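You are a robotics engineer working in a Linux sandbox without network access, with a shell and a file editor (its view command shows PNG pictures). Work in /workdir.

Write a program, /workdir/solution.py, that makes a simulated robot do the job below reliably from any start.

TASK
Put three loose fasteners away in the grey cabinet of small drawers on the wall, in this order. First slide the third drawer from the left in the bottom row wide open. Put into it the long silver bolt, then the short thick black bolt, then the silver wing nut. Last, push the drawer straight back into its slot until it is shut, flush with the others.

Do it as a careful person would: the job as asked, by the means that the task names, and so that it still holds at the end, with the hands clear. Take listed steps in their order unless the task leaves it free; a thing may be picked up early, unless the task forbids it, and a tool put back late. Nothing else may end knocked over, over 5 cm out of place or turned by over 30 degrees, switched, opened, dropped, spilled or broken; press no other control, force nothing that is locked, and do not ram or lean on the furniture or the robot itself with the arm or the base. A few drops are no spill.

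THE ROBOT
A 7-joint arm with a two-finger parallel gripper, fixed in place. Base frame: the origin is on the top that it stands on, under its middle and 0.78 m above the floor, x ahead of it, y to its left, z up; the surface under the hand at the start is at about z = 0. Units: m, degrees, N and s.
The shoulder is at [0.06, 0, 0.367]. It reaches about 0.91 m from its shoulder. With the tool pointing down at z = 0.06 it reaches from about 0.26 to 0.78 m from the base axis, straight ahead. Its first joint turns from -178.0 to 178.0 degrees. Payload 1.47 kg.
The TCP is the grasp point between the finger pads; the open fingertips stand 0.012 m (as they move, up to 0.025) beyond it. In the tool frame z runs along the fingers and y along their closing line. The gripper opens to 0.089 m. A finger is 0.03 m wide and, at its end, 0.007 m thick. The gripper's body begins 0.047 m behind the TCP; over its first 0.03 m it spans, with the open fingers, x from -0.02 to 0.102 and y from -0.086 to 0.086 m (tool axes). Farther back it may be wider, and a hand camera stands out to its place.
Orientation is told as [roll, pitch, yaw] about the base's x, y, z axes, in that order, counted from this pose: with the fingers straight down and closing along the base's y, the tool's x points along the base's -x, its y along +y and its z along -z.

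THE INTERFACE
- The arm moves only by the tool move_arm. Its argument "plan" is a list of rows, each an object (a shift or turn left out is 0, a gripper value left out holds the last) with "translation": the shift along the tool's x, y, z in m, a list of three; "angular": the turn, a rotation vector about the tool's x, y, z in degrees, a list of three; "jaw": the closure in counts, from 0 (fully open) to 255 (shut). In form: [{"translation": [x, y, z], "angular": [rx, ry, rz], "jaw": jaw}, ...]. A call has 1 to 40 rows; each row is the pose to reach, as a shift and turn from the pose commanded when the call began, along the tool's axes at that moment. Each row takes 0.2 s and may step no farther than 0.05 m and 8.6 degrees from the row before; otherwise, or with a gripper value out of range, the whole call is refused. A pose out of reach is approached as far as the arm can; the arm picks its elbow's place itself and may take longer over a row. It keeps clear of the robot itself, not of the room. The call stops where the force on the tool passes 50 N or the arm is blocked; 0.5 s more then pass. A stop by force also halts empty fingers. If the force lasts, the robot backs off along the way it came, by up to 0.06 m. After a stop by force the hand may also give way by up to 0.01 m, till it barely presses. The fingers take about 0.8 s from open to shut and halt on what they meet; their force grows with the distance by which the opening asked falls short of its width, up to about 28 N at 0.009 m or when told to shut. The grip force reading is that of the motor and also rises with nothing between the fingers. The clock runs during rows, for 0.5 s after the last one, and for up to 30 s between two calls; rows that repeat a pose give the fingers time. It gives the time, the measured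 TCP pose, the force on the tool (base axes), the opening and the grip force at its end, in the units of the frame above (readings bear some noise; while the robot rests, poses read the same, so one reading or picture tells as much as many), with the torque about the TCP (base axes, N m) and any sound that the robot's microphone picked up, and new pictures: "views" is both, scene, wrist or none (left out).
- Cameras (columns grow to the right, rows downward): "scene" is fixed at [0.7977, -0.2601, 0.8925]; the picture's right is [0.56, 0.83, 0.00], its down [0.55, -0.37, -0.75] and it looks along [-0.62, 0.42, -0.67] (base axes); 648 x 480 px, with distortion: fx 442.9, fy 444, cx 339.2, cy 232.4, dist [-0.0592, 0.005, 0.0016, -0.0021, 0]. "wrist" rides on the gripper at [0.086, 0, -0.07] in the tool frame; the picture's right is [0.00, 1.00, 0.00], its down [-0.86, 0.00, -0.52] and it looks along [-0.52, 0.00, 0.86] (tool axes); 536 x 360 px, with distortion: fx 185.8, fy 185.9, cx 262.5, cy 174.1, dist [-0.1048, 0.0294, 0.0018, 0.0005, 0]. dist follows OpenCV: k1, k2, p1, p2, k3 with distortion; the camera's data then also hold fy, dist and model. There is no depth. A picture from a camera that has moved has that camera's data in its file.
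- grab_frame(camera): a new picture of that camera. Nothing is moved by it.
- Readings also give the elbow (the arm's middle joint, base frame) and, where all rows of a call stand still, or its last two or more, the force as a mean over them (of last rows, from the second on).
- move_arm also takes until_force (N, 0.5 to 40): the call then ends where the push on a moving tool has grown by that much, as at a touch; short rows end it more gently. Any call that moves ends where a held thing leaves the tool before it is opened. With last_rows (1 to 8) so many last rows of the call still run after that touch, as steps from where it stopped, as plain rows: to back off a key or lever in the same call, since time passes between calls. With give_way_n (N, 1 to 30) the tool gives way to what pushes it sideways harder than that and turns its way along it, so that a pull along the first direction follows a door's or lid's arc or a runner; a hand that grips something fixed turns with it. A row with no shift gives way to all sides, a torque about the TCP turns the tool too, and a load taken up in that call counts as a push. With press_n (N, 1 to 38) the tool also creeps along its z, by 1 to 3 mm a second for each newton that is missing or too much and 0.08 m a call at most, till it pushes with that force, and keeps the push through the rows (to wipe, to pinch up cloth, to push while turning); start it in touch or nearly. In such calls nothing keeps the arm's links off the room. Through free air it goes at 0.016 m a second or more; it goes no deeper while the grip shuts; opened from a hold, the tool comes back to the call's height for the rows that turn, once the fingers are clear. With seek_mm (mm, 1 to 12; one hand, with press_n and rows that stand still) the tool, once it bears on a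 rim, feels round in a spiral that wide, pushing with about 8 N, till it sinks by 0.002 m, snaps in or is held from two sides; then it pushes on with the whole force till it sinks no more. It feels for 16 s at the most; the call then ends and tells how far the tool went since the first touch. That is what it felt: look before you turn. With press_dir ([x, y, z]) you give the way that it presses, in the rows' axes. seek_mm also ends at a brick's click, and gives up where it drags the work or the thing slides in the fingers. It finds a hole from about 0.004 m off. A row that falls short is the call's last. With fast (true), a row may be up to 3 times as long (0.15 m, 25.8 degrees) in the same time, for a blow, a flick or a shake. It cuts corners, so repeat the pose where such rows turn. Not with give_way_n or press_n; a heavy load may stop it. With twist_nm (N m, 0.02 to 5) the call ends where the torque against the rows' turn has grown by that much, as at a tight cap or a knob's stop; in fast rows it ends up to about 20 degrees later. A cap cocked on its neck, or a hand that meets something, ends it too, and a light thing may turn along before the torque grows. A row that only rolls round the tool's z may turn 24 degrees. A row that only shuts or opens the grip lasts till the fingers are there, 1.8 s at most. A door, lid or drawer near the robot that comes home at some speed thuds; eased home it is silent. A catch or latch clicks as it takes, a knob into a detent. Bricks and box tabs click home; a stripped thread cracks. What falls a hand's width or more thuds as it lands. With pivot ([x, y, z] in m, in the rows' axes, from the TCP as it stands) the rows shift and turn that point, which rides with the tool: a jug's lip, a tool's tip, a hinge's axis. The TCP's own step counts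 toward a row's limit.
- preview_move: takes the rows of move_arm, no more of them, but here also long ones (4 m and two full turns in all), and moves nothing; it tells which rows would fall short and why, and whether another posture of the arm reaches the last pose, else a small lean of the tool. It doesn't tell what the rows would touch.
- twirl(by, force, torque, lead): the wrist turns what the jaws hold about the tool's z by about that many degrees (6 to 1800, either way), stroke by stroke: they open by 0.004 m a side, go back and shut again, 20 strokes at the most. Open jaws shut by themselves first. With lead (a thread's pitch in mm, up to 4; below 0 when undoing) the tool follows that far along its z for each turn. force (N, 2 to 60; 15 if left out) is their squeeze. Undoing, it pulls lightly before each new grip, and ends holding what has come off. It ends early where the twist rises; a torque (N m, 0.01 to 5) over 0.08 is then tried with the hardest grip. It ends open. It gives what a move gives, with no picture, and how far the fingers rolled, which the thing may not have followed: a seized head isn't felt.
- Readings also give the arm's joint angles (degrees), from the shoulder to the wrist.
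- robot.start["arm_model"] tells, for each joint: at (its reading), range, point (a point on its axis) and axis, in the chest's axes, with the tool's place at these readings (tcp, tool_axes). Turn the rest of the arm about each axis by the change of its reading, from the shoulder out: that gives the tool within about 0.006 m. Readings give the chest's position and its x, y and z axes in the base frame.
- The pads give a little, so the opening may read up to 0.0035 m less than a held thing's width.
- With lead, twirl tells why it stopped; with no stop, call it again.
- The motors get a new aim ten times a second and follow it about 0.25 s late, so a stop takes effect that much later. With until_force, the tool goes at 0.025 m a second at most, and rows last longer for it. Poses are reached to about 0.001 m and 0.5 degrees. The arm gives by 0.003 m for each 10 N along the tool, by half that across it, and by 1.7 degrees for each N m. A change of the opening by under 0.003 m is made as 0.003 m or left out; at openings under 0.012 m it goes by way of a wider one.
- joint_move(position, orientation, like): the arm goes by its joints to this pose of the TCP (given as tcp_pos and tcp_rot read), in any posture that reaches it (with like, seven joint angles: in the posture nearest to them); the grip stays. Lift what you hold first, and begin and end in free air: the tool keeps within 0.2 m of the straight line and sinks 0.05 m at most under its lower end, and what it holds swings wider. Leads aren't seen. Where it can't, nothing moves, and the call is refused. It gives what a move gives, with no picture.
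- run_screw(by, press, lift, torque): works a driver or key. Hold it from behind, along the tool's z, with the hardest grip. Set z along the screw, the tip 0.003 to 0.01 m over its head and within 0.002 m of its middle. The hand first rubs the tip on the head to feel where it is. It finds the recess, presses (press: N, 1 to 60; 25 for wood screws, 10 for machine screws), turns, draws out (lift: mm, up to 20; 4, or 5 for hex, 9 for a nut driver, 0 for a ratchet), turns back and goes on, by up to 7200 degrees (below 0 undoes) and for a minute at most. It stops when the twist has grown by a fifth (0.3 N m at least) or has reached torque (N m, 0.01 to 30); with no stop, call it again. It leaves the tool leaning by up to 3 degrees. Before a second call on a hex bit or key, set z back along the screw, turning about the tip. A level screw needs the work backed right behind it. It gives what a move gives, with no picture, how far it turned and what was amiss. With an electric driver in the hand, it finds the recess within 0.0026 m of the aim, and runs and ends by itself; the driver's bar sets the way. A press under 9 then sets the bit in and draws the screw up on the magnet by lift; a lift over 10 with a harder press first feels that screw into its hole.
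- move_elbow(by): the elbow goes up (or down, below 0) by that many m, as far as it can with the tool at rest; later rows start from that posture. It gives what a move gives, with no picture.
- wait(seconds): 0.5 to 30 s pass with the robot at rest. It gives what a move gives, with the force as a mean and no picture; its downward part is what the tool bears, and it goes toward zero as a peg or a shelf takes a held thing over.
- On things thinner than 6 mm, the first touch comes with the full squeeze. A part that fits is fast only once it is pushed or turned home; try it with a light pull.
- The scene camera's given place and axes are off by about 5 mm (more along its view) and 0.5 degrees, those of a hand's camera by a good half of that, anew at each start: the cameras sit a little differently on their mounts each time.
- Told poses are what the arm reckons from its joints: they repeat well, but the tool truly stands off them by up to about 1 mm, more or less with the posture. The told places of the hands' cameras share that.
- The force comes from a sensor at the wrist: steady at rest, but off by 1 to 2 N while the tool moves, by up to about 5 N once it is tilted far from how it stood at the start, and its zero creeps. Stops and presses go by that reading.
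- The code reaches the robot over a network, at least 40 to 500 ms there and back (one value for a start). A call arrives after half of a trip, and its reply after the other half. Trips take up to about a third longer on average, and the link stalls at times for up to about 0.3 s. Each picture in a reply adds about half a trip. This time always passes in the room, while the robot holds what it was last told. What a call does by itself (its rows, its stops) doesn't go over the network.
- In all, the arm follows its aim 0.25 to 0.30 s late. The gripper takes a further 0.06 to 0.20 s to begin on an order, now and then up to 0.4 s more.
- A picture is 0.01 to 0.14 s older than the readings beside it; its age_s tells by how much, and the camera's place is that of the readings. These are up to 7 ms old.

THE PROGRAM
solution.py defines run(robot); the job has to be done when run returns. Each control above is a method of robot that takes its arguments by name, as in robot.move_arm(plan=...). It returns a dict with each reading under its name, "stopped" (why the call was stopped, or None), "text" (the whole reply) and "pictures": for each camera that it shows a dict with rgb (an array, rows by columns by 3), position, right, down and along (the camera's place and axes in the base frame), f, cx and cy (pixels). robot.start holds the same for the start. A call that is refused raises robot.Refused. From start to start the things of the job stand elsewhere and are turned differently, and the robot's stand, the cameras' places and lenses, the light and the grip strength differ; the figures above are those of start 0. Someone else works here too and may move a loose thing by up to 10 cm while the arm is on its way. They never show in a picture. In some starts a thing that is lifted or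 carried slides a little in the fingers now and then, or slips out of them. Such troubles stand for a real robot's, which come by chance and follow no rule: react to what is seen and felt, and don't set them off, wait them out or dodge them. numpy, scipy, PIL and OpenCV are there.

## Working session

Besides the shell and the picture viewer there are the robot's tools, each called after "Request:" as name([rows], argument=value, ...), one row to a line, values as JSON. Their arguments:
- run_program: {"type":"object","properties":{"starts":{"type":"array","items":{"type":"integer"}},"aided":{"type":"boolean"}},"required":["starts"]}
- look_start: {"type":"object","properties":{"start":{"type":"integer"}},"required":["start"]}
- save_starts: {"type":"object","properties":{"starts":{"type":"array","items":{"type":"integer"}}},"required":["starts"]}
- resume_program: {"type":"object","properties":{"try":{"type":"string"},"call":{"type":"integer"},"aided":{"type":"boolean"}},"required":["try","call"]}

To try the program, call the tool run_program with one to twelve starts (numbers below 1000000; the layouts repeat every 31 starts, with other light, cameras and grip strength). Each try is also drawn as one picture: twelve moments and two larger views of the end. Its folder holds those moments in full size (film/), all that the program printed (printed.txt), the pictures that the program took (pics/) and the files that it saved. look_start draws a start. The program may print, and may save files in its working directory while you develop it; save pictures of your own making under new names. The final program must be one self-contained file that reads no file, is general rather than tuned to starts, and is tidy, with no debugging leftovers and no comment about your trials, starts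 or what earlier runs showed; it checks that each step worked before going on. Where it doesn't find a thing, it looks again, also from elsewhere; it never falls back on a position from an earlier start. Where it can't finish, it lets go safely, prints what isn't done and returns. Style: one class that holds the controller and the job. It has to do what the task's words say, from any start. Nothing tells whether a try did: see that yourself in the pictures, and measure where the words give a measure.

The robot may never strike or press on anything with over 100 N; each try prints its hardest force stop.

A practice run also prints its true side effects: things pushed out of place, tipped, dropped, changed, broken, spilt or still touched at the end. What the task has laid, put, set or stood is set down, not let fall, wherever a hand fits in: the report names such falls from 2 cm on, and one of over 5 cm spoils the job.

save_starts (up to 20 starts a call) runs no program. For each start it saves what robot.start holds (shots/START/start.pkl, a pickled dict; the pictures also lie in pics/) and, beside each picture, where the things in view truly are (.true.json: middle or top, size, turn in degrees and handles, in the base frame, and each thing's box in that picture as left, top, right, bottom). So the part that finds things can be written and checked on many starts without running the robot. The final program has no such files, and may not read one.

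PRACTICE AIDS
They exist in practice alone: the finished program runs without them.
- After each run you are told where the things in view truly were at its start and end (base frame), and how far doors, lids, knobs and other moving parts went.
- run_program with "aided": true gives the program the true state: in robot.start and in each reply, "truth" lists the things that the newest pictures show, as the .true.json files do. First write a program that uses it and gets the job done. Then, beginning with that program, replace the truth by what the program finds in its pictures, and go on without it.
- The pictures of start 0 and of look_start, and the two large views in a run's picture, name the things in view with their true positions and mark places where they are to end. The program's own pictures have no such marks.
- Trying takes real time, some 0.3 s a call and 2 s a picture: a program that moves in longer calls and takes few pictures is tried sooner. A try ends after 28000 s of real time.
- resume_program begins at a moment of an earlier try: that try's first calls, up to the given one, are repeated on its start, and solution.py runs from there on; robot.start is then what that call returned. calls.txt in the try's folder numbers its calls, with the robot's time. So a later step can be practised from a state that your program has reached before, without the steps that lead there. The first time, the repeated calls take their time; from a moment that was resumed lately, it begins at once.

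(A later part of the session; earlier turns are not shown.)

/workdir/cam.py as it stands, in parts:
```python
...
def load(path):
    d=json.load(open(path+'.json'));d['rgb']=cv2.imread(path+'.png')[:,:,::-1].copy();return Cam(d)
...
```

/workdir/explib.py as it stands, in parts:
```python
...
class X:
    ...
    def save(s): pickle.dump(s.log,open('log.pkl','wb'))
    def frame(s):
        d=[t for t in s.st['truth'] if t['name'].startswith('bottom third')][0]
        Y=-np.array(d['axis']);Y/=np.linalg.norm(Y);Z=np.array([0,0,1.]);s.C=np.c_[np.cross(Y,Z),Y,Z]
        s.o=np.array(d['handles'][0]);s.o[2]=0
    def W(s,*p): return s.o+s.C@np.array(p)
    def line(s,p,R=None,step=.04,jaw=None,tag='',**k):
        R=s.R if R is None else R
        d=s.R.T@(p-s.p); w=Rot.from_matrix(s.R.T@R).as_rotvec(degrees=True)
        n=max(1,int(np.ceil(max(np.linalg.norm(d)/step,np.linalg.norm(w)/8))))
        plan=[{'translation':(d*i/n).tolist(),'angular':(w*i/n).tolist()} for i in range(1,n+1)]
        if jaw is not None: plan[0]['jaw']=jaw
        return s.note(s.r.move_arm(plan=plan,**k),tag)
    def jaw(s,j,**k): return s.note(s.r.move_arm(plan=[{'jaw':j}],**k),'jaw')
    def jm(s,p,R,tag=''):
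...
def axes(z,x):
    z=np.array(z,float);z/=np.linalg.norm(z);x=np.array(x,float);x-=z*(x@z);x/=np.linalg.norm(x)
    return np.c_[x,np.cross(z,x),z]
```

View /workdir/v/a.png

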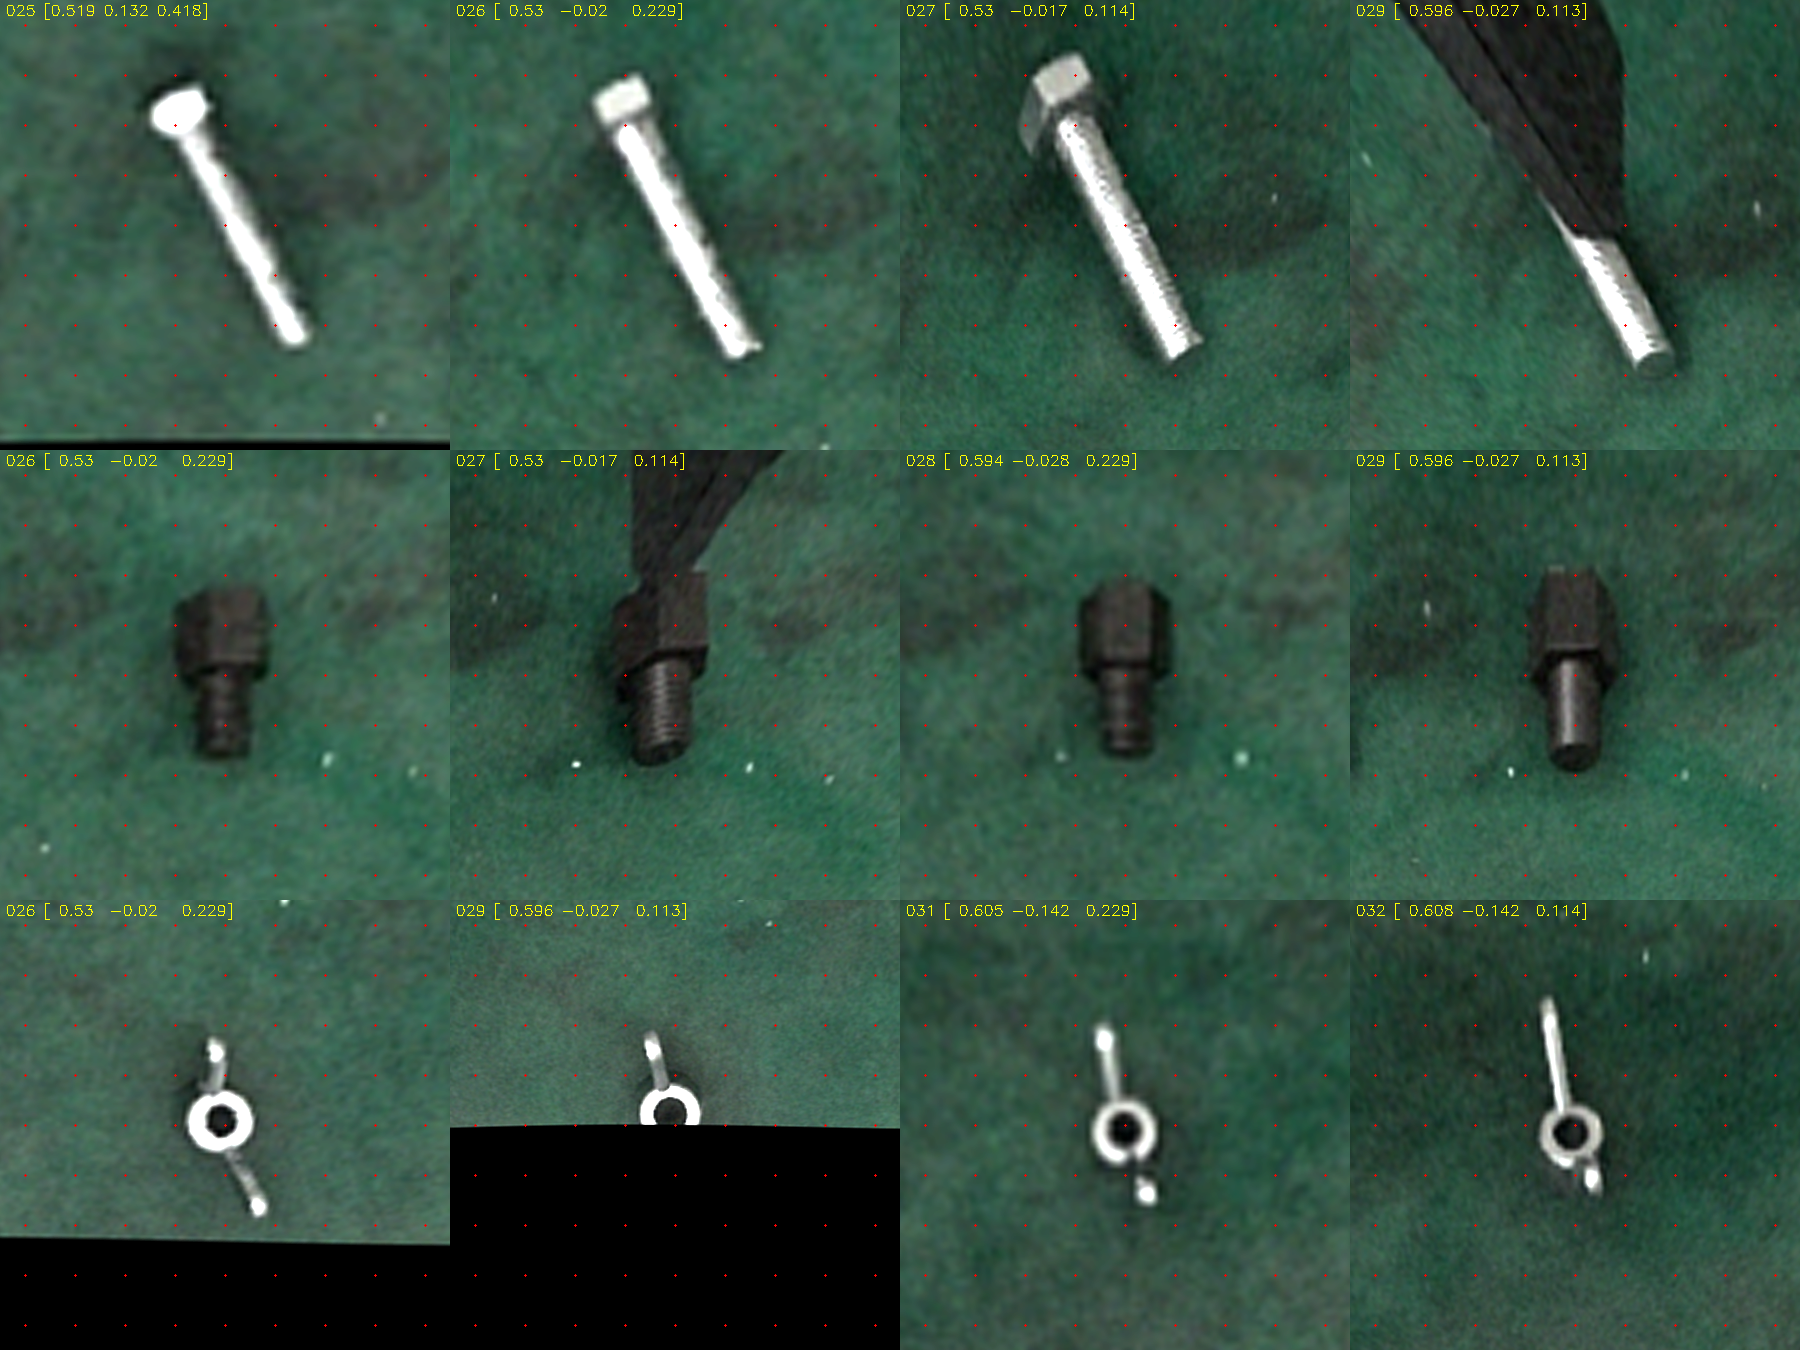

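```bash
cd /workdir; sed -i "s/print('---',tag,rep\['text'\].replace('\\\\n',' | '))/s.show(tag,rep)/" explib.py; cat >> explib.py <<'E'
def _show(s,tag,rep):
    p=(s.C.T@(s.p-s.o)).round(4) if hasattr(s,'C') else s.p
    ex=[l for l in rep['text'].split('\n') if ':' not in l or l.startswith(('stopped','sound'))]
    print(tag,rep['time_s'],p,'F',rep['contact_force'],rep.get('mean force'),'T',rep['torque'],'w',rep['width'],rep['gripper_force'],np.round(rep['joint angles']).astype(int),(rep['stopped'] or '')[:40],[e for e in ex if not e.startswith('stopped')])
X.show=_show
E
cat > e3.py <<'E'
def run(robot):
    s=X(robot); s.frame()
    try:
        def fw(pitch): 
            a=np.radians(pitch); return s.C@axes([0,np.cos(a),-np.sin(a)],[0,0,1])
        def dn(tilt,psi):
            return s.C@Rot.from_euler('zx',[psi,tilt],degrees=True).as_matrix()@axes([0,0,-1],[0,-1,0])
        s.jm(s.W(-.0,-.15,.36),fw(10),'view1')
        s.line(s.W(0,-.04,.264),fw(10),jaw=45,tag='pre')
        s.line(s.W(0,-.015,.264),fw(10),tag='at',step=.01)
        s.jaw(255)
        p0=s.p.copy()
        s.line(p0-s.C[:,1]*.11,fw(10),step=.01,tag='pull')
        s.line(p0-s.C[:,1]*.127,fw(10),step=.003,tag='pull')
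        s.jaw(45)
        s.line(s.p-s.C[:,1]*.04,tag='away')
        s.line(s.W(0,-.17,.36),fw(20),tag='up')
        s.jm(s.W(0,-.10,.40),dn(12,0),'over')
        def probe(X,Y,tilt,psi,jaw,views='none'):
            R=dn(tilt,psi); top=s.W(X,Y-.07*np.tan(np.radians(tilt)),.32)
            s.line(top,R,jaw=jaw,tag='  top')
            s.line(s.W(X,Y-.02*np.tan(np.radians(tilt)),.27),R,step=.02,tag='  mid')
            s.line(s.W(X,Y+.01*np.tan(np.radians(tilt)),.24),R,step=.002,until_force=2.5,views=views,tag=f'PROBE {X,Y,tilt,psi,jaw}')
            s.line(top,R,tag='  top')
        probe(0,-.057,10,45,254,'both')
        probe(0,-.057,10,45,215)
        probe(0,-.057,10,30,215)
        probe(0,-.07,5,0,215)
        probe(0.004,-.07,5,0,215)
        probe(-0.004,-.07,5,0,215)
        probe(0,-.07,5,0,225)
        probe(0,-.07,5,0,190)
        probe(0,-.085,0,0,215)
        probe(0,-.03,18,0,215,'both')
        probe(0,-.035,18,35,215,'both')
        probe(0,-.075,3,30,215)
        s.line(s.W(0,-.2,.38),views='both',tag='out')
    finally: s.save()
E
cat kin.py explib.py e3.py > solution.py
```

```text
(no output)
```

Request:
run_program(starts=[22], aided=true)

```text
start 22: the program ran to its end; ended at 106 s after 59 calls; force stops 0; side effects: none; picture: runs/006_start22/film.png
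truly, at the start (base frame, m): bottom third small parts cabinet drawer middle [0.519, 0.551, 0.249], slid to 0.0 (shut 0.0, open 0.125); bolt middle [0.38, -0.017, 0.009], turned -53.0 degrees; black bolt middle [0.421, -0.082, 0.008], turned -176.0 degrees; wing nut middle [0.753, -0.005, 0.01], turned 132.0 degrees; drill lever middle [0.195, 0.286, 0.263], turned to -0.0 degrees (shut 0.0, open 72.0); top left small parts cabinet drawer middle [0.324, 0.551, 0.468], slid to 0.0 (shut 0.0, open 0.125); top second small parts cabinet drawer middle [0.421, 0.551, 0.468], slid to 0.0 (shut 0.0, open 0.125)
truly, at the end (base frame, m): bottom third small parts cabinet drawer middle [0.519, 0.433, 0.249], slid to 0.1176 (shut 0.0, open 0.125); bolt middle [0.38, -0.017, 0.009], turned -53.0 degrees; bottom third small parts cabinet drawer inside top [0.519, 0.435, 0.232], turned 0.0 degrees; black bolt middle [0.421, -0.082, 0.008], turned -176.0 degrees; wing nut middle [0.753, -0.005, 0.01], turned 132.0 degrees; second third small parts cabinet drawer middle [0.519, 0.551, 0.395], slid to 0.0 (shut 0.0, open 0.125); third third small parts cabinet drawer middle [0.519, 0.551, 0.322], slid to 0.0 (shut 0.0, open 0.125); bath lid middle [0.66, 0.442, 0.196], turned 0.0 degrees; second right small parts cabinet drawer middle [0.616, 0.551, 0.395], slid to 0.0 (shut 0.0, open 0.125); second second small parts cabinet drawer middle [0.421, 0.551, 0.395], slid to 0.0 (shut 0.0, open 0.125); third right small parts cabinet drawer middle [0.616, 0.551, 0.322], slid to 0.0 (shut 0.0, open 0.125); third second small parts cabinet drawer middle [0.421, 0.551, 0.322], slid to 0.0 (shut 0.0, open 0.125); top right small parts cabinet drawer middle [0.616, 0.551, 0.468], slid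 to 0.0 (shut 0.0, open 0.125); top second small parts cabinet drawer middle [0.421, 0.551, 0.468], slid to 0.0 (shut 0.0, open 0.125); bottom right small parts cabinet drawer middle [0.616, 0.551, 0.249], slid to 0.0 (shut 0.0, open 0.125); bottom second small parts cabinet drawer middle [0.421, 0.551, 0.249], slid to 0.0 (shut 0.0, open 0.125)
truly, parts that move: bottom third small parts cabinet drawer slides from 0 (shut) to 125 (open) mm: 0 at the start, 0 to 124.8 on the way, 117.6 at the end; drill lever turns from 0 (shut) to 72 (open) degrees: -0 at the start, -0 to -0 on the way, -0 at the end; top left small parts cabinet drawer slides from 0 (shut) to 125 (open) mm: 0 at the start, 0 to 0 on the way, 0 at the end; top second small parts cabinet drawer slides from 0 (shut) to 125 (open) mm: 0 at the start, 0 to 0 on the way, 0 at the end; second third small parts cabinet drawer slides from 0 (shut) to 125 (open) mm: 0 at the start, 0 to 0 on the way, 0 at the end; third third small parts cabinet drawer slides from 0 (shut) to 125 (open) mm: 0 at the start, 0 to 0 on the way, 0 at the end; second right small parts cabinet drawer slides from 0 (shut) to 125 (open) mm: 0 at the start, 0 to 0 on the way, 0 at the end; second second small parts cabinet drawer slides from 0 (shut) to 125 (open) mm: 0 at the start, 0 to 0 on the way, 0 at the end
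0228 0.1 [ 41  24  -3  87   5  66 127]  []
  top 79.2 [-3.000e-04 -8.510e-02  3.193e-01] F [0.0, 0.0, -0.1] None T [0.0, 0.02, 0.0] w 0.0139 0.1 [ 43  26  -4  84   2  70 129]  []
  mid 80.6 [ 0.0003 -0.0851  0.2698] F [-0.1, 0.0, 0.0] None T [0.01, -0.01, 0.0] w 0.0139 0.1 [ 43  28  -4  90   2  63 128]  []
PROBE (0, -0.085, 0, 0, 215) 83.1 [ 0.0004 -0.0844  0.2578] F [-0.7, 0.0, 0.7] None T [-0.01, -0.04, 0.0] w 0.0136 0.0 [ 43  28  -4  90   2  61 128] stopped in row 9: the force on the tool  []
  top 84.3 [-0.0005 -0.0862  0.3195] F [0.1, 0.2, -0.4] None T [-0.03, 0.02, 0.0] w 0.0139 0.0 [ 42  25  -4  85   2  70 128]  []
  top 85.8 [ 2.000e-04 -5.250e-02  3.211e-01] F [0.2, 0.1, 0.3] None T [-0.05, 0.02, 0.01] w 0.0139 0.1 [ 37  21   1  94  17  55 119]  []
  mid 87.2 [-1.000e-04 -3.580e-02  2.692e-01] F [-0.4, -0.2, 0.1] None T [0.0, -0.04, -0.01] w 0.0139 0.0 [ 38  26   2  96  18  48 119]  []
PROBE (0, -0.03, 18, 0, 215) 89.4 [ 0.0004 -0.0331  0.2609] F [-0.8, 0.4, 0.4] None T [-0.06, -0.06, -0.01] w 0.0139 0.2 [ 38  27   2  96  18  47 119] stopped in row 7: the force on the tool  []
  top 90.9 [-3.000e-04 -5.360e-02  3.187e-01] F [0.2, -0.1, -0.4] None T [-0.01, 0.03, 0.0] w 0.0139 0.1 [ 37  21   1  95  17  54 119]  []
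  top 92.8 [-0.0004 -0.0573  0.3213] F [-0.1, 0.1, -0.2] None T [-0.04, -0.01, 0.0] w 0.0139 0.0 [33 20  6 96 15 54 85]  []
  mid 94.2 [-1.00e-04 -4.15e-02  2.69e-01] F [-0.1, 0.3, 0.0] None T [-0.07, 0.0, -0.01] w 0.0139 0.1 [34 25  6 97 16 47 84]  []
PROBE (0, -0.035, 18, 35, 215) 96.1 [ 0.0007 -0.0392  0.2651] F [-0.1, 0.4, 0.4] None T [-0.08, 0.02, -0.01] w 0.0139 0.0 [34 26  6 97 16 47 85] stopped in row 6: the force on the tool  []
  top 97.6 [ 0.     -0.0587  0.3197] F [0.0, -0.1, -0.4] None T [0.0, 0.0, 0.0] w 0.0139 0.0 [33 20  6 96 15 54 84]  []
  top 98.8 [-0.0006 -0.0788  0.3196] F [0.0, 0.0, 0.0] None T [0.0, 0.01, 0.0] w 0.0139 0.0 [38 25  1 86  2 68 99]  []
  mid 100.2 [ 0.0003 -0.0757  0.2704] F [-0.3, 0.2, -0.1] None T [-0.02, -0.03, 0.0] w 0.0139 0.1 [39 27  1 90  2 60 99]  []
PROBE (0, -0.075, 3, 30, 215) 102.8 [ 0.0003 -0.0752  0.2575] F [-0.1, 0.1, 0.6] None T [0.0, 0.02, -0.01] w 0.0139 0.0 [39 28  1 91  2 59 99] stopped in row 9: the force on the tool  []
  top 104.0 [-1.000e-04 -7.970e-02  3.198e-01] F [0.4, 0.3, -0.6] None T [-0.04, 0.07, 0.01] w 0.0139 0.0 [38 24  1 86  2 67 99]  []
out 105.6 [-2.000e-04 -1.993e-01  3.793e-01] F [-0.3, 0.0, -0.3] None T [0.0, -0.03, -0.01] w 0.0139 0.1 [31  9 -2 98  3 72 88]  []
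```

```bash
cd /workdir; grep -v '^  ' runs/006_start22/printed.txt | cut -c1-200; python3 - <<'E'
import pickle
L=pickle.load(open('runs/006_start22/log.pkl','rb'))
for tag,r in L:
    for t in r.get('truth',[]):
        if t['name'].startswith('bottom third'): print(tag,t)
E
```

```text
start 0.0 [0.3642 0.1434 0.5964] F [0.0, 0.0, 0.0] None T [0.0, 0.0, 0.0] w 0.0887 0.0 [  77  -24  -34   89  -14  110 -140]  []
like [  26.   13.  -15.  122.   93.   78. -134.]
view1 3.2 [-2.000e-04 -1.499e-01  3.597e-01] F [-0.2, -0.3, -0.1] None T [-0.15, 0.0, -0.05] w 0.0887 0.0 [  24   13  -14  122   93   77 -134]  []
pre 4.8 [ 0.0003 -0.0407  0.2638] F [-0.1, -0.6, -0.3] None T [-0.13, 0.0, -0.06] w 0.0728 0.1 [  30   30   -6  114  106   70 -144]  []
at 6.3 [-0.0005 -0.0148  0.2643] F [0.0, -0.4, 0.0] None T [-0.17, 0.01, -0.03] w 0.0728 0.0 [  32   31   -4  111  108   66 -142]  []
jaw 8.3 [-0.0006 -0.0155  0.2641] F [-2.6, -3.3, 0.6] [-0.98, -2.01, 0.28] T [-0.1, 0.08, -0.11] w 0.0556 27.9 [  32   31   -4  111  108   67 -142]  []
pull 11.3 [-0.0004 -0.1246  0.2644] F [-0.8, 0.8, -0.4] None T [-0.13, -0.23, -0.92] w 0.0556 28.0 [  23   26   -9  120   99   77 -145]  []
pull 13.4 [-0.0004 -0.1403  0.2644] F [3.0, 4.3, -0.1] None T [-0.16, -0.08, -0.19] w 0.0556 27.5 [  22   25  -10  121   97   78 -146]  []
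jaw 15.8 [-0.0004 -0.1403  0.2643] F [-0.1, -0.2, -0.1] [-0.03, -0.15, -0.09] T [-0.16, 0.02, -0.04] w 0.0733 0.1 [  22   25  -10  121   97   78 -146]  []
away 16.9 [-0.001  -0.1821  0.264 ] F [-0.1, -0.4, -0.2] None T [-0.14, 0.0, -0.06] w 0.0733 0.1 [  18   24  -12  123   93   82 -146]  []
up 18.3 [ 0.0005 -0.1704  0.3599] F [0.0, -0.2, -0.2] None T [-0.11, 0.01, -0.01] w 0.0733 0.0 [  23    9  -12  122   82   70 -127]  []
like [ 35.  16.  -0.  87.  10.  70. 122.]
over 24.2 [ 1.000e-04 -1.007e-01  4.000e-01] F [-0.1, -0.2, -0.3] None T [0.02, -0.02, -0.01] w 0.0733 0.0 [ 37  16  -2  87  11  70 122]  []
PROBE (0, -0.057, 10, 45, 254) 30.4 [ 2.000e-04 -5.770e-02  2.575e-01] F [-0.2, -0.1, 0.9] None T [0.02, -0.02, 0.0] w 0.0 22.9 [36 27  5 94  7 53 81] stopped in row 9: the force on the tool  []
PROBE (0, -0.057, 10, 45, 215) 37.5 [ 2.000e-04 -5.830e-02  2.596e-01] F [-0.4, 0.4, 0.5] None T [-0.01, -0.01, -0.01] w 0.0139 0.1 [36 27  5 95  7 52 80] stopped in row 8: the force on the tool  []
PROBE (0, -0.057, 10, 30, 215) 43.8 [-1.000e-04 -5.780e-02  2.595e-01] F [-0.1, 0.0, 0.3] None T [-0.02, 0.01, -0.01] w 0.0139 0.0 [37 27  3 94  8 53 95] stopped in row 8: the force on the tool  []
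PROBE (0, -0.07, 5, 0, 215) 50.9 [-1.000e-04 -7.030e-02  2.582e-01] F [-0.3, -0.2, 0.2] None T [0.03, 0.0, 0.0] w 0.0139 0.0 [ 42  28  -2  92   6  57 127] stopped in row 8: the force on the tool  []
PROBE (0.004, -0.07, 5, 0, 215) 57.1 [ 0.0039 -0.0704  0.2594] F [-0.4, 0.0, 0.3] None T [0.0, -0.01, -0.01] w 0.0139 0.1 [ 42  28  -2  92   6  57 126] stopped in row 8: the force on the tool  []
PROBE (-0.004, -0.07, 5, 0, 215) 63.2 [-0.0037 -0.0706  0.2591] F [-0.2, 0.0, 0.5] None T [0.0, 0.01, 0.0] w 0.0139 0.1 [ 42  27  -2  93   6  57 126] stopped in row 8: the force on the tool  []
PROBE (0, -0.07, 5, 0, 225) 70.1 [ 0.0005 -0.071   0.258 ] F [-0.3, -0.1, 0.5] None T [0.01, 0.02, 0.0] w 0.0109 0.1 [ 42  27  -2  93   6  57 126] stopped in row 9: the force on the tool  []
PROBE (0, -0.07, 5, 0, 190) 76.2 [ 2.000e-04 -7.110e-02  2.601e-01] F [-0.8, 0.3, 0.2] None T [0.0, -0.04, 0.0] w 0.0228 0.0 [ 42  27  -2  92   6  57 126] stopped in row 7: the force on the tool  []
PROBE (0, -0.085, 0, 0, 215) 83.1 [ 0.0004 -0.0844  0.2578] F [-0.7, 0.0, 0.7] None T [-0.01, -0.04, 0.0] w 0.0136 0.0 [ 43  28  -4  90   2  61 128] stopped in row 9: the force on the tool  []
PROBE (0, -0.03, 18, 0, 215) 89.4 [ 0.0004 -0.0331  0.2609] F [-0.8, 0.4, 0.4] None T [-0.06, -0.06, -0.01] w 0.0139 0.2 [ 38  27   2  96  18  47 119] stopped in row 7: the force on the tool  []
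PROBE (0, -0.035, 18, 35, 215) 96.1 [ 0.0007 -0.0392  0.2651] F [-0.1, 0.4, 0.4] None T [-0.08, 0.02, -0.01] w 0.0139 0.0 [34 26  6 97 16 47 85] stopped in row 6: the force on the tool  []
PROBE (0, -0.075, 3, 30, 215) 102.8 [ 0.0003 -0.0752  0.2575] F [-0.1, 0.1, 0.6] None T [0.0, 0.02, -0.01] w 0.0139 0.0 [39 28  1 91  2 59 99] stopped in row 9: the force on the tool  []
out 105.6 [-2.000e-04 -1.993e-01  3.793e-01] F [-0.3, 0.0, -0.3] None T [0.0, -0.03, -0.01] w 0.0139 0.1 [31  9 -2 98  3 72 88]  []
start {'name': 'bottom third small parts cabinet drawer', 'centre': [0.519, 0.551, 0.249], 'handles': [[0.519, 0.468, 0.264]], 'moves': 'slides', 'axis': [0.0, -1.0, 0.0], 'now': 0.0, 'shut_open': [0.0, 0.125]}
view1 {'name': 'bottom third small parts cabinet drawer', 'centre': [0.519, 0.551, 0.249], 'handles': [[0.519, 0.468, 0.264]], 'moves': 'slides', 'axis': [0.0, -1.0, 0.0], 'now': 0.0, 'shut_open': [0.0, 0.125]}
pre {'name': 'bottom third small parts cabinet drawer', 'centre': [0.519, 0.551, 0.249], 'handles': [[0.519, 0.468, 0.264]], 'moves': 'slides', 'axis': [0.0, -1.0, 0.0], 'now': 0.0, 'shut_open': [0.0, 0.125]}
at {'name': 'bottom third small parts cabinet drawer', 'centre': [0.519, 0.551, 0.249], 'handles': [[0.519, 0.468, 0.264]], 'moves': 'slides', 'axis': [0.0, -1.0, 0.0], 'now': 0.0, 'shut_open': [0.0, 0.125]}
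jaw {'name': 'bottom third small parts cabinet drawer', 'centre': [0.519, 0.551, 0.249], 'handles': [[0.519, 0.468, 0.264]], 'moves': 'slides', 'axis': [0.0, -1.0, 0.0], 'now': -0.0, 'shut_open': [0.0, 0.125]}
pull {'name': 'bottom third small parts cabinet drawer', 'centre': [0.519, 0.441, 0.249], 'handles': [[0.519, 0.359, 0.264]], 'moves': 'slides', 'axis': [0.0, -1.0, 0.0], 'now': 0.1095, 'shut_open': [0.0, 0.125]}
pull {'name': 'bottom third small parts cabinet drawer inside', 'top': [0.519, 0.443, 0.232], 'size': [0.083, 0.145], 'yaw': 0.0}
pull {'name': 'bottom third small parts cabinet drawer', 'centre': [0.519, 0.426, 0.249], 'handles': [[0.519, 0.343, 0.264]], 'moves': 'slides', 'axis': [0.0, -1.0, 0.0], 'now': 0.1248, 'shut_open': [0.0, 0.125]}
pull {'name': 'bottom third small parts cabinet drawer inside', 'top': [0.519, 0.428, 0.232], 'size': [0.083, 0.145], 'yaw': 0.0}
jaw {'name': 'bottom third small parts cabinet drawer', 'centre': [0.519, 0.426, 0.249], 'handles': [[0.519, 0.343, 0.264]], 'moves': 'slides', 'axis': [0.0, -1.0, 0.0], 'now': 0.1248, 'shut_open': [0.0, 0.125]}
jaw {'name': 'bottom third small parts cabinet drawer inside', 'top': [0.519, 0.428, 0.232], 'size': [0.083, 0.145], 'yaw': 0.0}
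away {'name': 'bottom third small parts cabinet drawer', 'centre': [0.519, 0.426, 0.249], 'handles': [[0.519, 0.343, 0.264]], 'moves': 'slides', 'axis': [0.0, -1.0, 0.0], 'now': 0.1248, 'shut_open': [0.0, 0.125]}
away {'name': 'bottom third small parts cabinet drawer inside', 'top': [0.519, 0.428, 0.232], 'size': [0.083, 0.145], 'yaw': 0.0}
up {'name': 'bottom third small parts cabinet drawer', 'centre': [0.519, 0.426, 0.249], 'handles': [[0.519, 0.343, 0.264]], 'moves': 'slides', 'axis': [0.0, -1.0, 0.0], 'now': 0.1248, 'shut_open': [0.0, 0.125]}
up {'name': 'bottom third small parts cabinet drawer inside', 'top': [0.519, 0.428, 0.232], 'size': [0.083, 0.145], 'yaw': 0.0}
over {'name': 'bottom third small parts cabinet drawer', 'centre': [0.519, 0.426, 0.249], 'handles': [[0.519, 0.343, 0.264]], 'moves': 'slides', 'axis': [0.0, -1.0, 0.0], 'now': 0.1248, 'shut_open': [0.0, 0.125]}
over {'name': 'bottom third small parts cabinet drawer inside', 'top': [0.519, 0.428, 0.232], 'size': [0.083, 0.145], 'yaw': 0.0}
  top {'name': 'bottom third small parts cabinet drawer', 'centre': [0.519, 0.426, 0.249], 'handles': [[0.519, 0.343, 0.264]], 'moves': 'slides', 'axis': [0.0, -1.0, 0.0], 'now': 0.1248, 'shut_open': [0.0, 0.125]}
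  top {'name': 'bottom third small parts cabinet drawer inside', 'top': [0.519, 0.428, 0.232], 'size': [0.083, 0.145], 'yaw': 0.0}
  mid {'name': 'bottom third small parts cabinet drawer', 'centre': [0.519, 0.426, 0.249], 'handles': [[0.519, 0.343, 0.264]], 'moves': 'slides', 'axis': [0.0, -1.0, 0.0], 'now': 0.1248, 'shut_open': [0.0, 0.125]}
  mid {'name': 'bottom third small parts cabinet drawer inside', 'top': [0.519, 0.428, 0.232], 'size': [0.083, 0.145], 'yaw': 0.0}
PROBE (0, -0.057, 10, 45, 254) {'name': 'bottom third small parts cabinet drawer', 'centre': [0.519, 0.427, 0.249], 'handles': [[0.519, 0.344, 0.264]], 'moves': 'slides', 'axis': [0.0, -1.0, 0.0], 'now': 0.1235, 'shut_open': [0.0, 0.125]}
PROBE (0, -0.057, 10, 45, 254) {'name': 'bottom third small parts cabinet drawer inside', 'top': [0.519, 0.429, 0.232], 'size': [0.083, 0.145], 'yaw': 0.0}
  top {'name': 'bottom third small parts cabinet drawer', 'centre': [0.519, 0.427, 0.249], 'handles': [[0.519, 0.344, 0.264]], 'moves': 'slides', 'axis': [0.0, -1.0, 0.0], 'now': 0.1236, 'shut_open': [0.0, 0.125]}
  top {'name': 'bottom third small parts cabinet drawer inside', 'top': [0.519, 0.429, 0.232], 'size': [0.083, 0.145], 'yaw': 0.0}
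  top {'name': 'bottom third small parts cabinet drawer', 'centre': [0.519, 0.427, 0.249], 'handles': [[0.519, 0.344, 0.264]], 'moves': 'slides', 'axis': [0.0, -1.0, 0.0], 'now': 0.1236, 'shut_open': [0.0, 0.125]}
  top {'name': 'bottom third small parts cabinet drawer inside', 'top': [0.519, 0.429, 0.232], 'size': [0.083, 0.145], 'yaw': 0.0}
  mid {'name': 'bottom third small parts cabinet drawer', 'centre': [0.519, 0.427, 0.249], 'handles': [[0.519, 0.344, 0.264]], 'moves': 'slides', 'axis': [0.0, -1.0, 0.0], 'now': 0.1236, 'shut_open': [0.0, 0.125]}
  mid {'name': 'bottom third small parts cabinet drawer inside', 'top': [0.519, 0.429, 0.232], 'size': [0.083, 0.145], 'yaw': 0.0}
PROBE (0, -0.057, 10, 45, 215) {'name': 'bottom third small parts cabinet drawer', 'centre': [0.519, 0.428, 0.249], 'handles': [[0.519, 0.345, 0.264]], 'moves': 'slides', 'axis': [0.0, -1.0, 0.0], 'now': 0.1228, 'shut_open': [0.0, 0.125]}
PROBE (0, -0.057, 10, 45, 215) {'name': 'bottom third small parts cabinet drawer inside', 'top': [0.519, 0.43, 0.232], 'size': [0.083, 0.145], 'yaw': 0.0}
  top {'name': 'bottom third small parts cabinet drawer', 'centre': [0.519, 0.428, 0.249], 'handles': [[0.519, 0.345, 0.264]], 'moves': 'slides', 'axis': [0.0, -1.0, 0.0], 'now': 0.1228, 'shut_open': [0.0, 0.125]}
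  top {'name': 'bottom third small parts cabinet drawer inside', 'top': [0.519, 0.43, 0.232], 'size': [0.083, 0.145], 'yaw': 0.0}
  top {'name': 'bottom third small parts cabinet drawer', 'centre': [0.519, 0.428, 0.249], 'handles': [[0.519, 0.345, 0.264]], 'moves': 'slides', 'axis': [0.0, -1.0, 0.0], 'now': 0.1228, 'shut_open': [0.0, 0.125]}
  top {'name': 'bottom third small parts cabinet drawer inside', 'top': [0.519, 0.43, 0.232], 'size': [0.083, 0.145], 'yaw': 0.0}
  mid {'name': 'bottom third small parts cabinet drawer', 'centre': [0.519, 0.428, 0.249], 'handles': [[0.519, 0.345, 0.264]], 'moves': 'slides', 'axis': [0.0, -1.0, 0.0], 'now': 0.1228, 'shut_open': [0.0, 0.125]}
  mid {'name': 'bottom third small parts cabinet drawer inside', 'top': [0.519, 0.43, 0.232], 'size': [0.083, 0.145], 'yaw': 0.0}
PROBE (0, -0.057, 10, 30, 215) {'name': 'bottom third small parts cabinet drawer', 'centre': [0.519, 0.428, 0.249], 'handles': [[0.519, 0.346, 0.264]], 'moves': 'slides', 'axis': [0.0, -1.0, 0.0], 'now': 0.1224, 'shut_open': [0.0, 0.125]}
PROBE (0, -0.057, 10, 30, 215) {'name': 'bottom third small parts cabinet drawer inside', 'top': [0.519, 0.43, 0.232], 'size': [0.083, 0.145], 'yaw': 0.0}
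  top {'name': 'bottom third small parts cabinet drawer', 'centre': [0.519, 0.428, 0.249], 'handles': [[0.519, 0.346, 0.264]], 'moves': 'slides', 'axis': [0.0, -1.0, 0.0], 'now': 0.1224, 'shut_open': [0.0, 0.125]}
  top {'name': 'bottom third small parts cabinet drawer inside', 'top': [0.519, 0.43, 0.232], 'size': [0.083, 0.145], 'yaw': 0.0}
  top {'name': 'bottom third small parts cabinet drawer', 'centre': [0.519, 0.428, 0.249], 'handles': [[0.519, 0.346, 0.264]], 'moves': 'slides', 'axis': [0.0, -1.0, 0.0], 'now': 0.1224, 'shut_open': [0.0, 0.125]}
  top {'name': 'bottom third small parts cabinet drawer inside', 'top': [0.519, 0.43, 0.232], 'size': [0.083, 0.145], 'yaw': 0.0}
  mid {'name': 'bottom third small parts cabinet drawer', 'centre': [0.519, 0.428, 0.249], 'handles': [[0.519, 0.346, 0.264]], 'moves': 'slides', 'axis': [0.0, -1.0, 0.0], 'now': 0.1224, 'shut_open': [0.0, 0.125]}
  mid {'name': 'bottom third small parts cabinet drawer inside', 'top': [0.519, 0.43, 0.232], 'size': [0.083, 0.145], 'yaw': 0.0}
PROBE (0, -0.07, 5, 0, 215) {'name': 'bottom third small parts cabinet drawer', 'centre': [0.519, 0.429, 0.249], 'handles': [[0.519, 0.346, 0.264]], 'moves': 'slides', 'axis': [0.0, -1.0, 0.0], 'now': 0.122, 'shut_open': [0.0, 0.125]}
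PROBE (0, -0.07, 5, 0, 215) {'name': 'bottom third small parts cabinet drawer inside', 'top': [0.519, 0.431, 0.232], 'size': [0.083, 0.145], 'yaw': 0.0}
  top {'name': 'bottom third small parts cabinet drawer', 'centre': [0.519, 0.429, 0.249], 'handles': [[0.519, 0.346, 0.264]], 'moves': 'slides', 'axis': [0.0, -1.0, 0.0], 'now': 0.1219, 'shut_open': [0.0, 0.125]}
  top {'name': 'bottom third small parts cabinet drawer inside', 'top': [0.519, 0.431, 0.232], 'size': [0.083, 0.145], 'yaw': 0.0}
  top {'name': 'bottom third small parts cabinet drawer', 'centre': [0.519, 0.429, 0.249], 'handles': [[0.519, 0.346, 0.264]], 'moves': 'slides', 'axis': [0.0, -1.0, 0.0], 'now': 0.1219, 'shut_open': [0.0, 0.125]}
  top {'name': 'bottom third small parts cabinet drawer inside', 'top': [0.519, 0.431, 0.232], 'size': [0.083, 0.145], 'yaw': 0.0}
  mid {'name': 'bottom third small parts cabinet drawer', 'centre': [0.519, 0.429, 0.249], 'handles': [[0.519, 0.346, 0.264]], 'moves': 'slides', 'axis': [0.0, -1.0, 0.0], 'now': 0.1219, 'shut_open': [0.0, 0.125]}
  mid {'name': 'bottom third small parts cabinet drawer inside', 'top': [0.519, 0.431, 0.232], 'size': [0.083, 0.145], 'yaw': 0.0}
PROBE (0.004, -0.07, 5, 0, 215) {'name': 'bottom third small parts cabinet drawer', 'centre': [0.519, 0.43, 0.249], 'handles': [[0.519, 0.347, 0.264]], 'moves': 'slides', 'axis': [0.0, -1.0, 0.0], 'now': 0.1213, 'shut_open': [0.0, 0.125]}
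PROBE (0.004, -0.07, 5, 0, 215) {'name': 'bottom third small parts cabinet drawer inside', 'top': [0.519, 0.431, 0.232], 'size': [0.083, 0.145], 'yaw': 0.0}
  top {'name': 'bottom third small parts cabinet drawer', 'centre': [0.519, 0.43, 0.249], 'handles': [[0.519, 0.347, 0.264]], 'moves': 'slides', 'axis': [0.0, -1.0, 0.0], 'now': 0.1213, 'shut_open': [0.0, 0.125]}
  top {'name': 'bottom third small parts cabinet drawer inside', 'top': [0.519, 0.431, 0.232], 'size': [0.083, 0.145], 'yaw': 0.0}
  top {'name': 'bottom third small parts cabinet drawer', 'centre': [0.519, 0.43, 0.249], 'handles': [[0.519, 0.347, 0.264]], 'moves': 'slides', 'axis': [0.0, -1.0, 0.0], 'now': 0.1213, 'shut_open': [0.0, 0.125]}
  top {'name': 'bottom third small parts cabinet drawer inside', 'top': [0.519, 0.431, 0.232], 'size': [0.083, 0.145], 'yaw': 0.0}
  mid {'name': 'bottom third small parts cabinet drawer', 'centre': [0.519, 0.43, 0.249], 'handles': [[0.519, 0.347, 0.264]], 'moves': 'slides', 'axis': [0.0, -1.0, 0.0], 'now': 0.1213, 'shut_open': [0.0, 0.125]}
  mid {'name': 'bottom third small parts cabinet drawer inside', 'top': [0.519, 0.431, 0.232], 'size': [0.083, 0.145], 'yaw': 0.0}
PROBE (-0.004, -0.07, 5, 0, 215) {'name': 'bottom third small parts cabinet drawer', 'centre': [0.519, 0.43, 0.249], 'handles': [[0.519, 0.347, 0.264]], 'moves': 'slides', 'axis': [0.0, -1.0, 0.0], 'now': 0.121, 'shut_open': [0.0, 0.125]}
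PROBE (-0.004, -0.07, 5, 0, 215) {'name': 'bottom third small parts cabinet drawer inside', 'top': [0.519, 0.431, 0.232], 'size': [0.083, 0.145], 'yaw': 0.0}
  top {'name': 'bottom third small parts cabinet drawer', 'centre': [0.519, 0.43, 0.249], 'handles': [[0.519, 0.347, 0.264]], 'moves': 'slides', 'axis': [0.0, -1.0, 0.0], 'now': 0.121, 'shut_open': [0.0, 0.125]}
  top {'name': 'bottom third small parts cabinet drawer inside', 'top': [0.519, 0.431, 0.232], 'size': [0.083, 0.145], 'yaw': 0.0}
  top {'name': 'bottom third small parts cabinet drawer', 'centre': [0.519, 0.43, 0.249], 'handles': [[0.519, 0.347, 0.264]], 'moves': 'slides', 'axis': [0.0, -1.0, 0.0], 'now': 0.121, 'shut_open': [0.0, 0.125]}
  top {'name': 'bottom third small parts cabinet drawer inside', 'top': [0.519, 0.431, 0.232], 'size': [0.083, 0.145], 'yaw': 0.0}
  mid {'name': 'bottom third small parts cabinet drawer', 'centre': [0.519, 0.43, 0.249], 'handles': [[0.519, 0.347, 0.264]], 'moves': 'slides', 'axis': [0.0, -1.0, 0.0], 'now': 0.121, 'shut_open': [0.0, 0.125]}
  mid {'name': 'bottom third small parts cabinet drawer inside', 'top': [0.519, 0.431, 0.232], 'size': [0.083, 0.145], 'yaw': 0.0}
PROBE (0, -0.07, 5, 0, 225) {'name': 'bottom third small parts cabinet drawer', 'centre': [0.519, 0.43, 0.249], 'handles': [[0.519, 0.347, 0.264]], 'moves': 'slides', 'axis': [0.0, -1.0, 0.0], 'now': 0.1208, 'shut_open': [0.0, 0.125]}
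PROBE (0, -0.07, 5, 0, 225) {'name': 'bottom third small parts cabinet drawer inside', 'top': [0.519, 0.432, 0.232], 'size': [0.083, 0.145], 'yaw': 0.0}
  top {'name': 'bottom third small parts cabinet drawer', 'centre': [0.519, 0.43, 0.249], 'handles': [[0.519, 0.347, 0.264]], 'moves': 'slides', 'axis': [0.0, -1.0, 0.0], 'now': 0.1208, 'shut_open': [0.0, 0.125]}
  top {'name': 'bottom third small parts cabinet drawer inside', 'top': [0.519, 0.432, 0.232], 'size': [0.083, 0.145], 'yaw': 0.0}
  top {'name': 'bottom third small parts cabinet drawer', 'centre': [0.519, 0.43, 0.249], 'handles': [[0.519, 0.347, 0.264]], 'moves': 'slides', 'axis': [0.0, -1.0, 0.0], 'now': 0.1208, 'shut_open': [0.0, 0.125]}
  top {'name': 'bottom third small parts cabinet drawer inside', 'top': [0.519, 0.432, 0.232], 'size': [0.083, 0.145], 'yaw': 0.0}
  mid {'name': 'bottom third small parts cabinet drawer', 'centre': [0.519, 0.43, 0.249], 'handles': [[0.519, 0.347, 0.264]], 'moves': 'slides', 'axis': [0.0, -1.0, 0.0], 'now': 0.1208, 'shut_open': [0.0, 0.125]}
  mid {'name': 'bottom third small parts cabinet drawer inside', 'top': [0.519, 0.432, 0.232], 'size': [0.083, 0.145], 'yaw': 0.0}
PROBE (0, -0.07, 5, 0, 190) {'name': 'bottom third small parts cabinet drawer', 'centre': [0.519, 0.431, 0.249], 'handles': [[0.519, 0.348, 0.264]], 'moves': 'slides', 'axis': [0.0, -1.0, 0.0], 'now': 0.1198, 'shut_open': [0.0, 0.125]}
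PROBE (0, -0.07, 5, 0, 190) {'name': 'bottom third small parts cabinet drawer inside', 'top': [0.519, 0.433, 0.232], 'size': [0.083, 0.145], 'yaw': 0.0}
  top {'name': 'bottom third small parts cabinet drawer', 'centre': [0.519, 0.431, 0.249], 'handles': [[0.519, 0.348, 0.264]], 'moves': 'slides', 'axis': [0.0, -1.0, 0.0], 'now': 0.1198, 'shut_open': [0.0, 0.125]}
  top {'name': 'bottom third small parts cabinet drawer inside', 'top': [0.519, 0.433, 0.232], 'size': [0.083, 0.145], 'yaw': 0.0}
  top {'name': 'bottom third small parts cabinet drawer', 'centre': [0.519, 0.431, 0.249], 'handles': [[0.519, 0.348, 0.264]], 'moves': 'slides', 'axis': [0.0, -1.0, 0.0], 'now': 0.1198, 'shut_open': [0.0, 0.125]}
  top {'name': 'bottom third small parts cabinet drawer inside', 'top': [0.519, 0.433, 0.232], 'size': [0.083, 0.145], 'yaw': 0.0}
  mid {'name': 'bottom third small parts cabinet drawer', 'centre': [0.519, 0.431, 0.249], 'handles': [[0.519, 0.348, 0.264]], 'moves': 'slides', 'axis': [0.0, -1.0, 0.0], 'now': 0.1198, 'shut_open': [0.0, 0.125]}
  mid {'name': 'bottom third small parts cabinet drawer inside', 'top': [0.519, 0.433, 0.232], 'size': [0.083, 0.145], 'yaw': 0.0}
PROBE (0, -0.085, 0, 0, 215) {'name': 'bottom third small parts cabinet drawer', 'centre': [0.519, 0.432, 0.249], 'handles': [[0.519, 0.349, 0.264]], 'moves': 'slides', 'axis': [0.0, -1.0, 0.0], 'now': 0.1193, 'shut_open': [0.0, 0.125]}
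PROBE (0, -0.085, 0, 0, 215) {'name': 'bottom third small parts cabinet drawer inside', 'top': [0.519, 0.433, 0.232], 'size': [0.083, 0.145], 'yaw': 0.0}
  top {'name': 'bottom third small parts cabinet drawer', 'centre': [0.519, 0.432, 0.249], 'handles': [[0.519, 0.349, 0.264]], 'moves': 'slides', 'axis': [0.0, -1.0, 0.0], 'now': 0.1193, 'shut_open': [0.0, 0.125]}
  top {'name': 'bottom third small parts cabinet drawer inside', 'top': [0.519, 0.433, 0.232], 'size': [0.083, 0.145], 'yaw': 0.0}
  top {'name': 'bottom third small parts cabinet drawer', 'centre': [0.519, 0.432, 0.249], 'handles': [[0.519, 0.349, 0.264]], 'moves': 'slides', 'axis': [0.0, -1.0, 0.0], 'now': 0.1193, 'shut_open': [0.0, 0.125]}
  top {'name': 'bottom third small parts cabinet drawer inside', 'top': [0.519, 0.433, 0.232], 'size': [0.083, 0.145], 'yaw': 0.0}
  mid {'name': 'bottom third small parts cabinet drawer', 'centre': [0.519, 0.432, 0.249], 'handles': [[0.519, 0.349, 0.264]], 'moves': 'slides', 'axis': [0.0, -1.0, 0.0], 'now': 0.1193, 'shut_open': [0.0, 0.125]}
  mid {'name': 'bottom third small parts cabinet drawer inside', 'top': [0.519, 0.433, 0.232], 'size': [0.083, 0.145], 'yaw': 0.0}
PROBE (0, -0.03, 18, 0, 215) {'name': 'bottom third small parts cabinet drawer', 'centre': [0.519, 0.432, 0.249], 'handles': [[0.519, 0.35, 0.264]], 'moves': 'slides', 'axis': [0.0, -1.0, 0.0], 'now': 0.1184, 'shut_open': [0.0, 0.125]}
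PROBE (0, -0.03, 18, 0, 215) {'name': 'bottom third small parts cabinet drawer inside', 'top': [0.519, 0.434, 0.232], 'size': [0.083, 0.145], 'yaw': 0.0}
  top {'name': 'bottom third small parts cabinet drawer', 'centre': [0.519, 0.432, 0.249], 'handles': [[0.519, 0.35, 0.264]], 'moves': 'slides', 'axis': [0.0, -1.0, 0.0], 'now': 0.1184, 'shut_open': [0.0, 0.125]}
  top {'name': 'bottom third small parts cabinet drawer inside', 'top': [0.519, 0.434, 0.232], 'size': [0.083, 0.145], 'yaw': 0.0}
  top {'name': 'bottom third small parts cabinet drawer', 'centre': [0.519, 0.432, 0.249], 'handles': [[0.519, 0.35, 0.264]], 'moves': 'slides', 'axis': [0.0, -1.0, 0.0], 'now': 0.1184, 'shut_open': [0.0, 0.125]}
  top {'name': 'bottom third small parts cabinet drawer inside', 'top': [0.519, 0.434, 0.232], 'size': [0.083, 0.145], 'yaw': 0.0}
  mid {'name': 'bottom third small parts cabinet drawer', 'centre': [0.519, 0.432, 0.249], 'handles': [[0.519, 0.35, 0.264]], 'moves': 'slides', 'axis': [0.0, -1.0, 0.0], 'now': 0.1184, 'shut_open': [0.0, 0.125]}
  mid {'name': 'bottom third small parts cabinet drawer inside', 'top': [0.519, 0.434, 0.232], 'size': [0.083, 0.145], 'yaw': 0.0}
PROBE (0, -0.035, 18, 35, 215) {'name': 'bottom third small parts cabinet drawer', 'centre': [0.519, 0.434, 0.249], 'handles': [[0.519, 0.351, 0.264]], 'moves': 'slides', 'axis': [0.0, -1.0, 0.0], 'now': 0.1172, 'shut_open': [0.0, 0.125]}
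PROBE (0, -0.035, 18, 35, 215) {'name': 'bottom third small parts cabinet drawer inside', 'top': [0.519, 0.435, 0.232], 'size': [0.083, 0.145], 'yaw': 0.0}
  top {'name': 'bottom third small parts cabinet drawer', 'centre': [0.519, 0.433, 0.249], 'handles': [[0.519, 0.35, 0.264]], 'moves': 'slides', 'axis': [0.0, -1.0, 0.0], 'now': 0.1178, 'shut_open': [0.0, 0.125]}
  top {'name': 'bottom third small parts cabinet drawer inside', 'top': [0.519, 0.435, 0.232], 'size': [0.083, 0.145], 'yaw': 0.0}
  top {'name': 'bottom third small parts cabinet drawer', 'centre': [0.519, 0.433, 0.249], 'handles': [[0.519, 0.35, 0.264]], 'moves': 'slides', 'axis': [0.0, -1.0, 0.0], 'now': 0.1178, 'shut_open': [0.0, 0.125]}
  top {'name': 'bottom third small parts cabinet drawer inside', 'top': [0.519, 0.435, 0.232], 'size': [0.083, 0.145], 'yaw': 0.0}
  mid {'name': 'bottom third small parts cabinet drawer', 'centre': [0.519, 0.433, 0.249], 'handles': [[0.519, 0.35, 0.264]], 'moves': 'slides', 'axis': [0.0, -1.0, 0.0], 'now': 0.1178, 'shut_open': [0.0, 0.125]}
  mid {'name': 'bottom third small parts cabinet drawer inside', 'top': [0.519, 0.435, 0.232], 'size': [0.083, 0.145], 'yaw': 0.0}
PROBE (0, -0.075, 3, 30, 215) {'name': 'bottom third small parts cabinet drawer', 'centre': [0.519, 0.433, 0.249], 'handles': [[0.519, 0.35, 0.264]], 'moves': 'slides', 'axis': [0.0, -1.0, 0.0], 'now': 0.1176, 'shut_open': [0.0, 0.125]}
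PROBE (0, -0.075, 3, 30, 215) {'name': 'bottom third small parts cabinet drawer inside', 'top': [0.519, 0.435, 0.232], 'size': [0.083, 0.145], 'yaw': 0.0}
  top {'name': 'bottom third small parts cabinet drawer', 'centre': [0.519, 0.433, 0.249], 'handles': [[0.519, 0.35, 0.264]], 'moves': 'slides', 'axis': [0.0, -1.0, 0.0], 'now': 0.1176, 'shut_open': [0.0, 0.125]}
  top {'name': 'bottom third small parts cabinet drawer inside', 'top': [0.519, 0.435, 0.232], 'size': [0.083, 0.145], 'yaw': 0.0}
out {'name': 'bottom third small parts cabinet drawer', 'centre': [0.519, 0.433, 0.249], 'handles': [[0.519, 0.35, 0.264]], 'moves': 'slides', 'axis': [0.0, -1.0, 0.0], 'now': 0.1176, 'shut_open': [0.0, 0.125]}
out {'name': 'bottom third small parts cabinet drawer inside', 'top': [0.519, 0.435, 0.232], 'size': [0.083, 0.145], 'yaw': 0.0}
```

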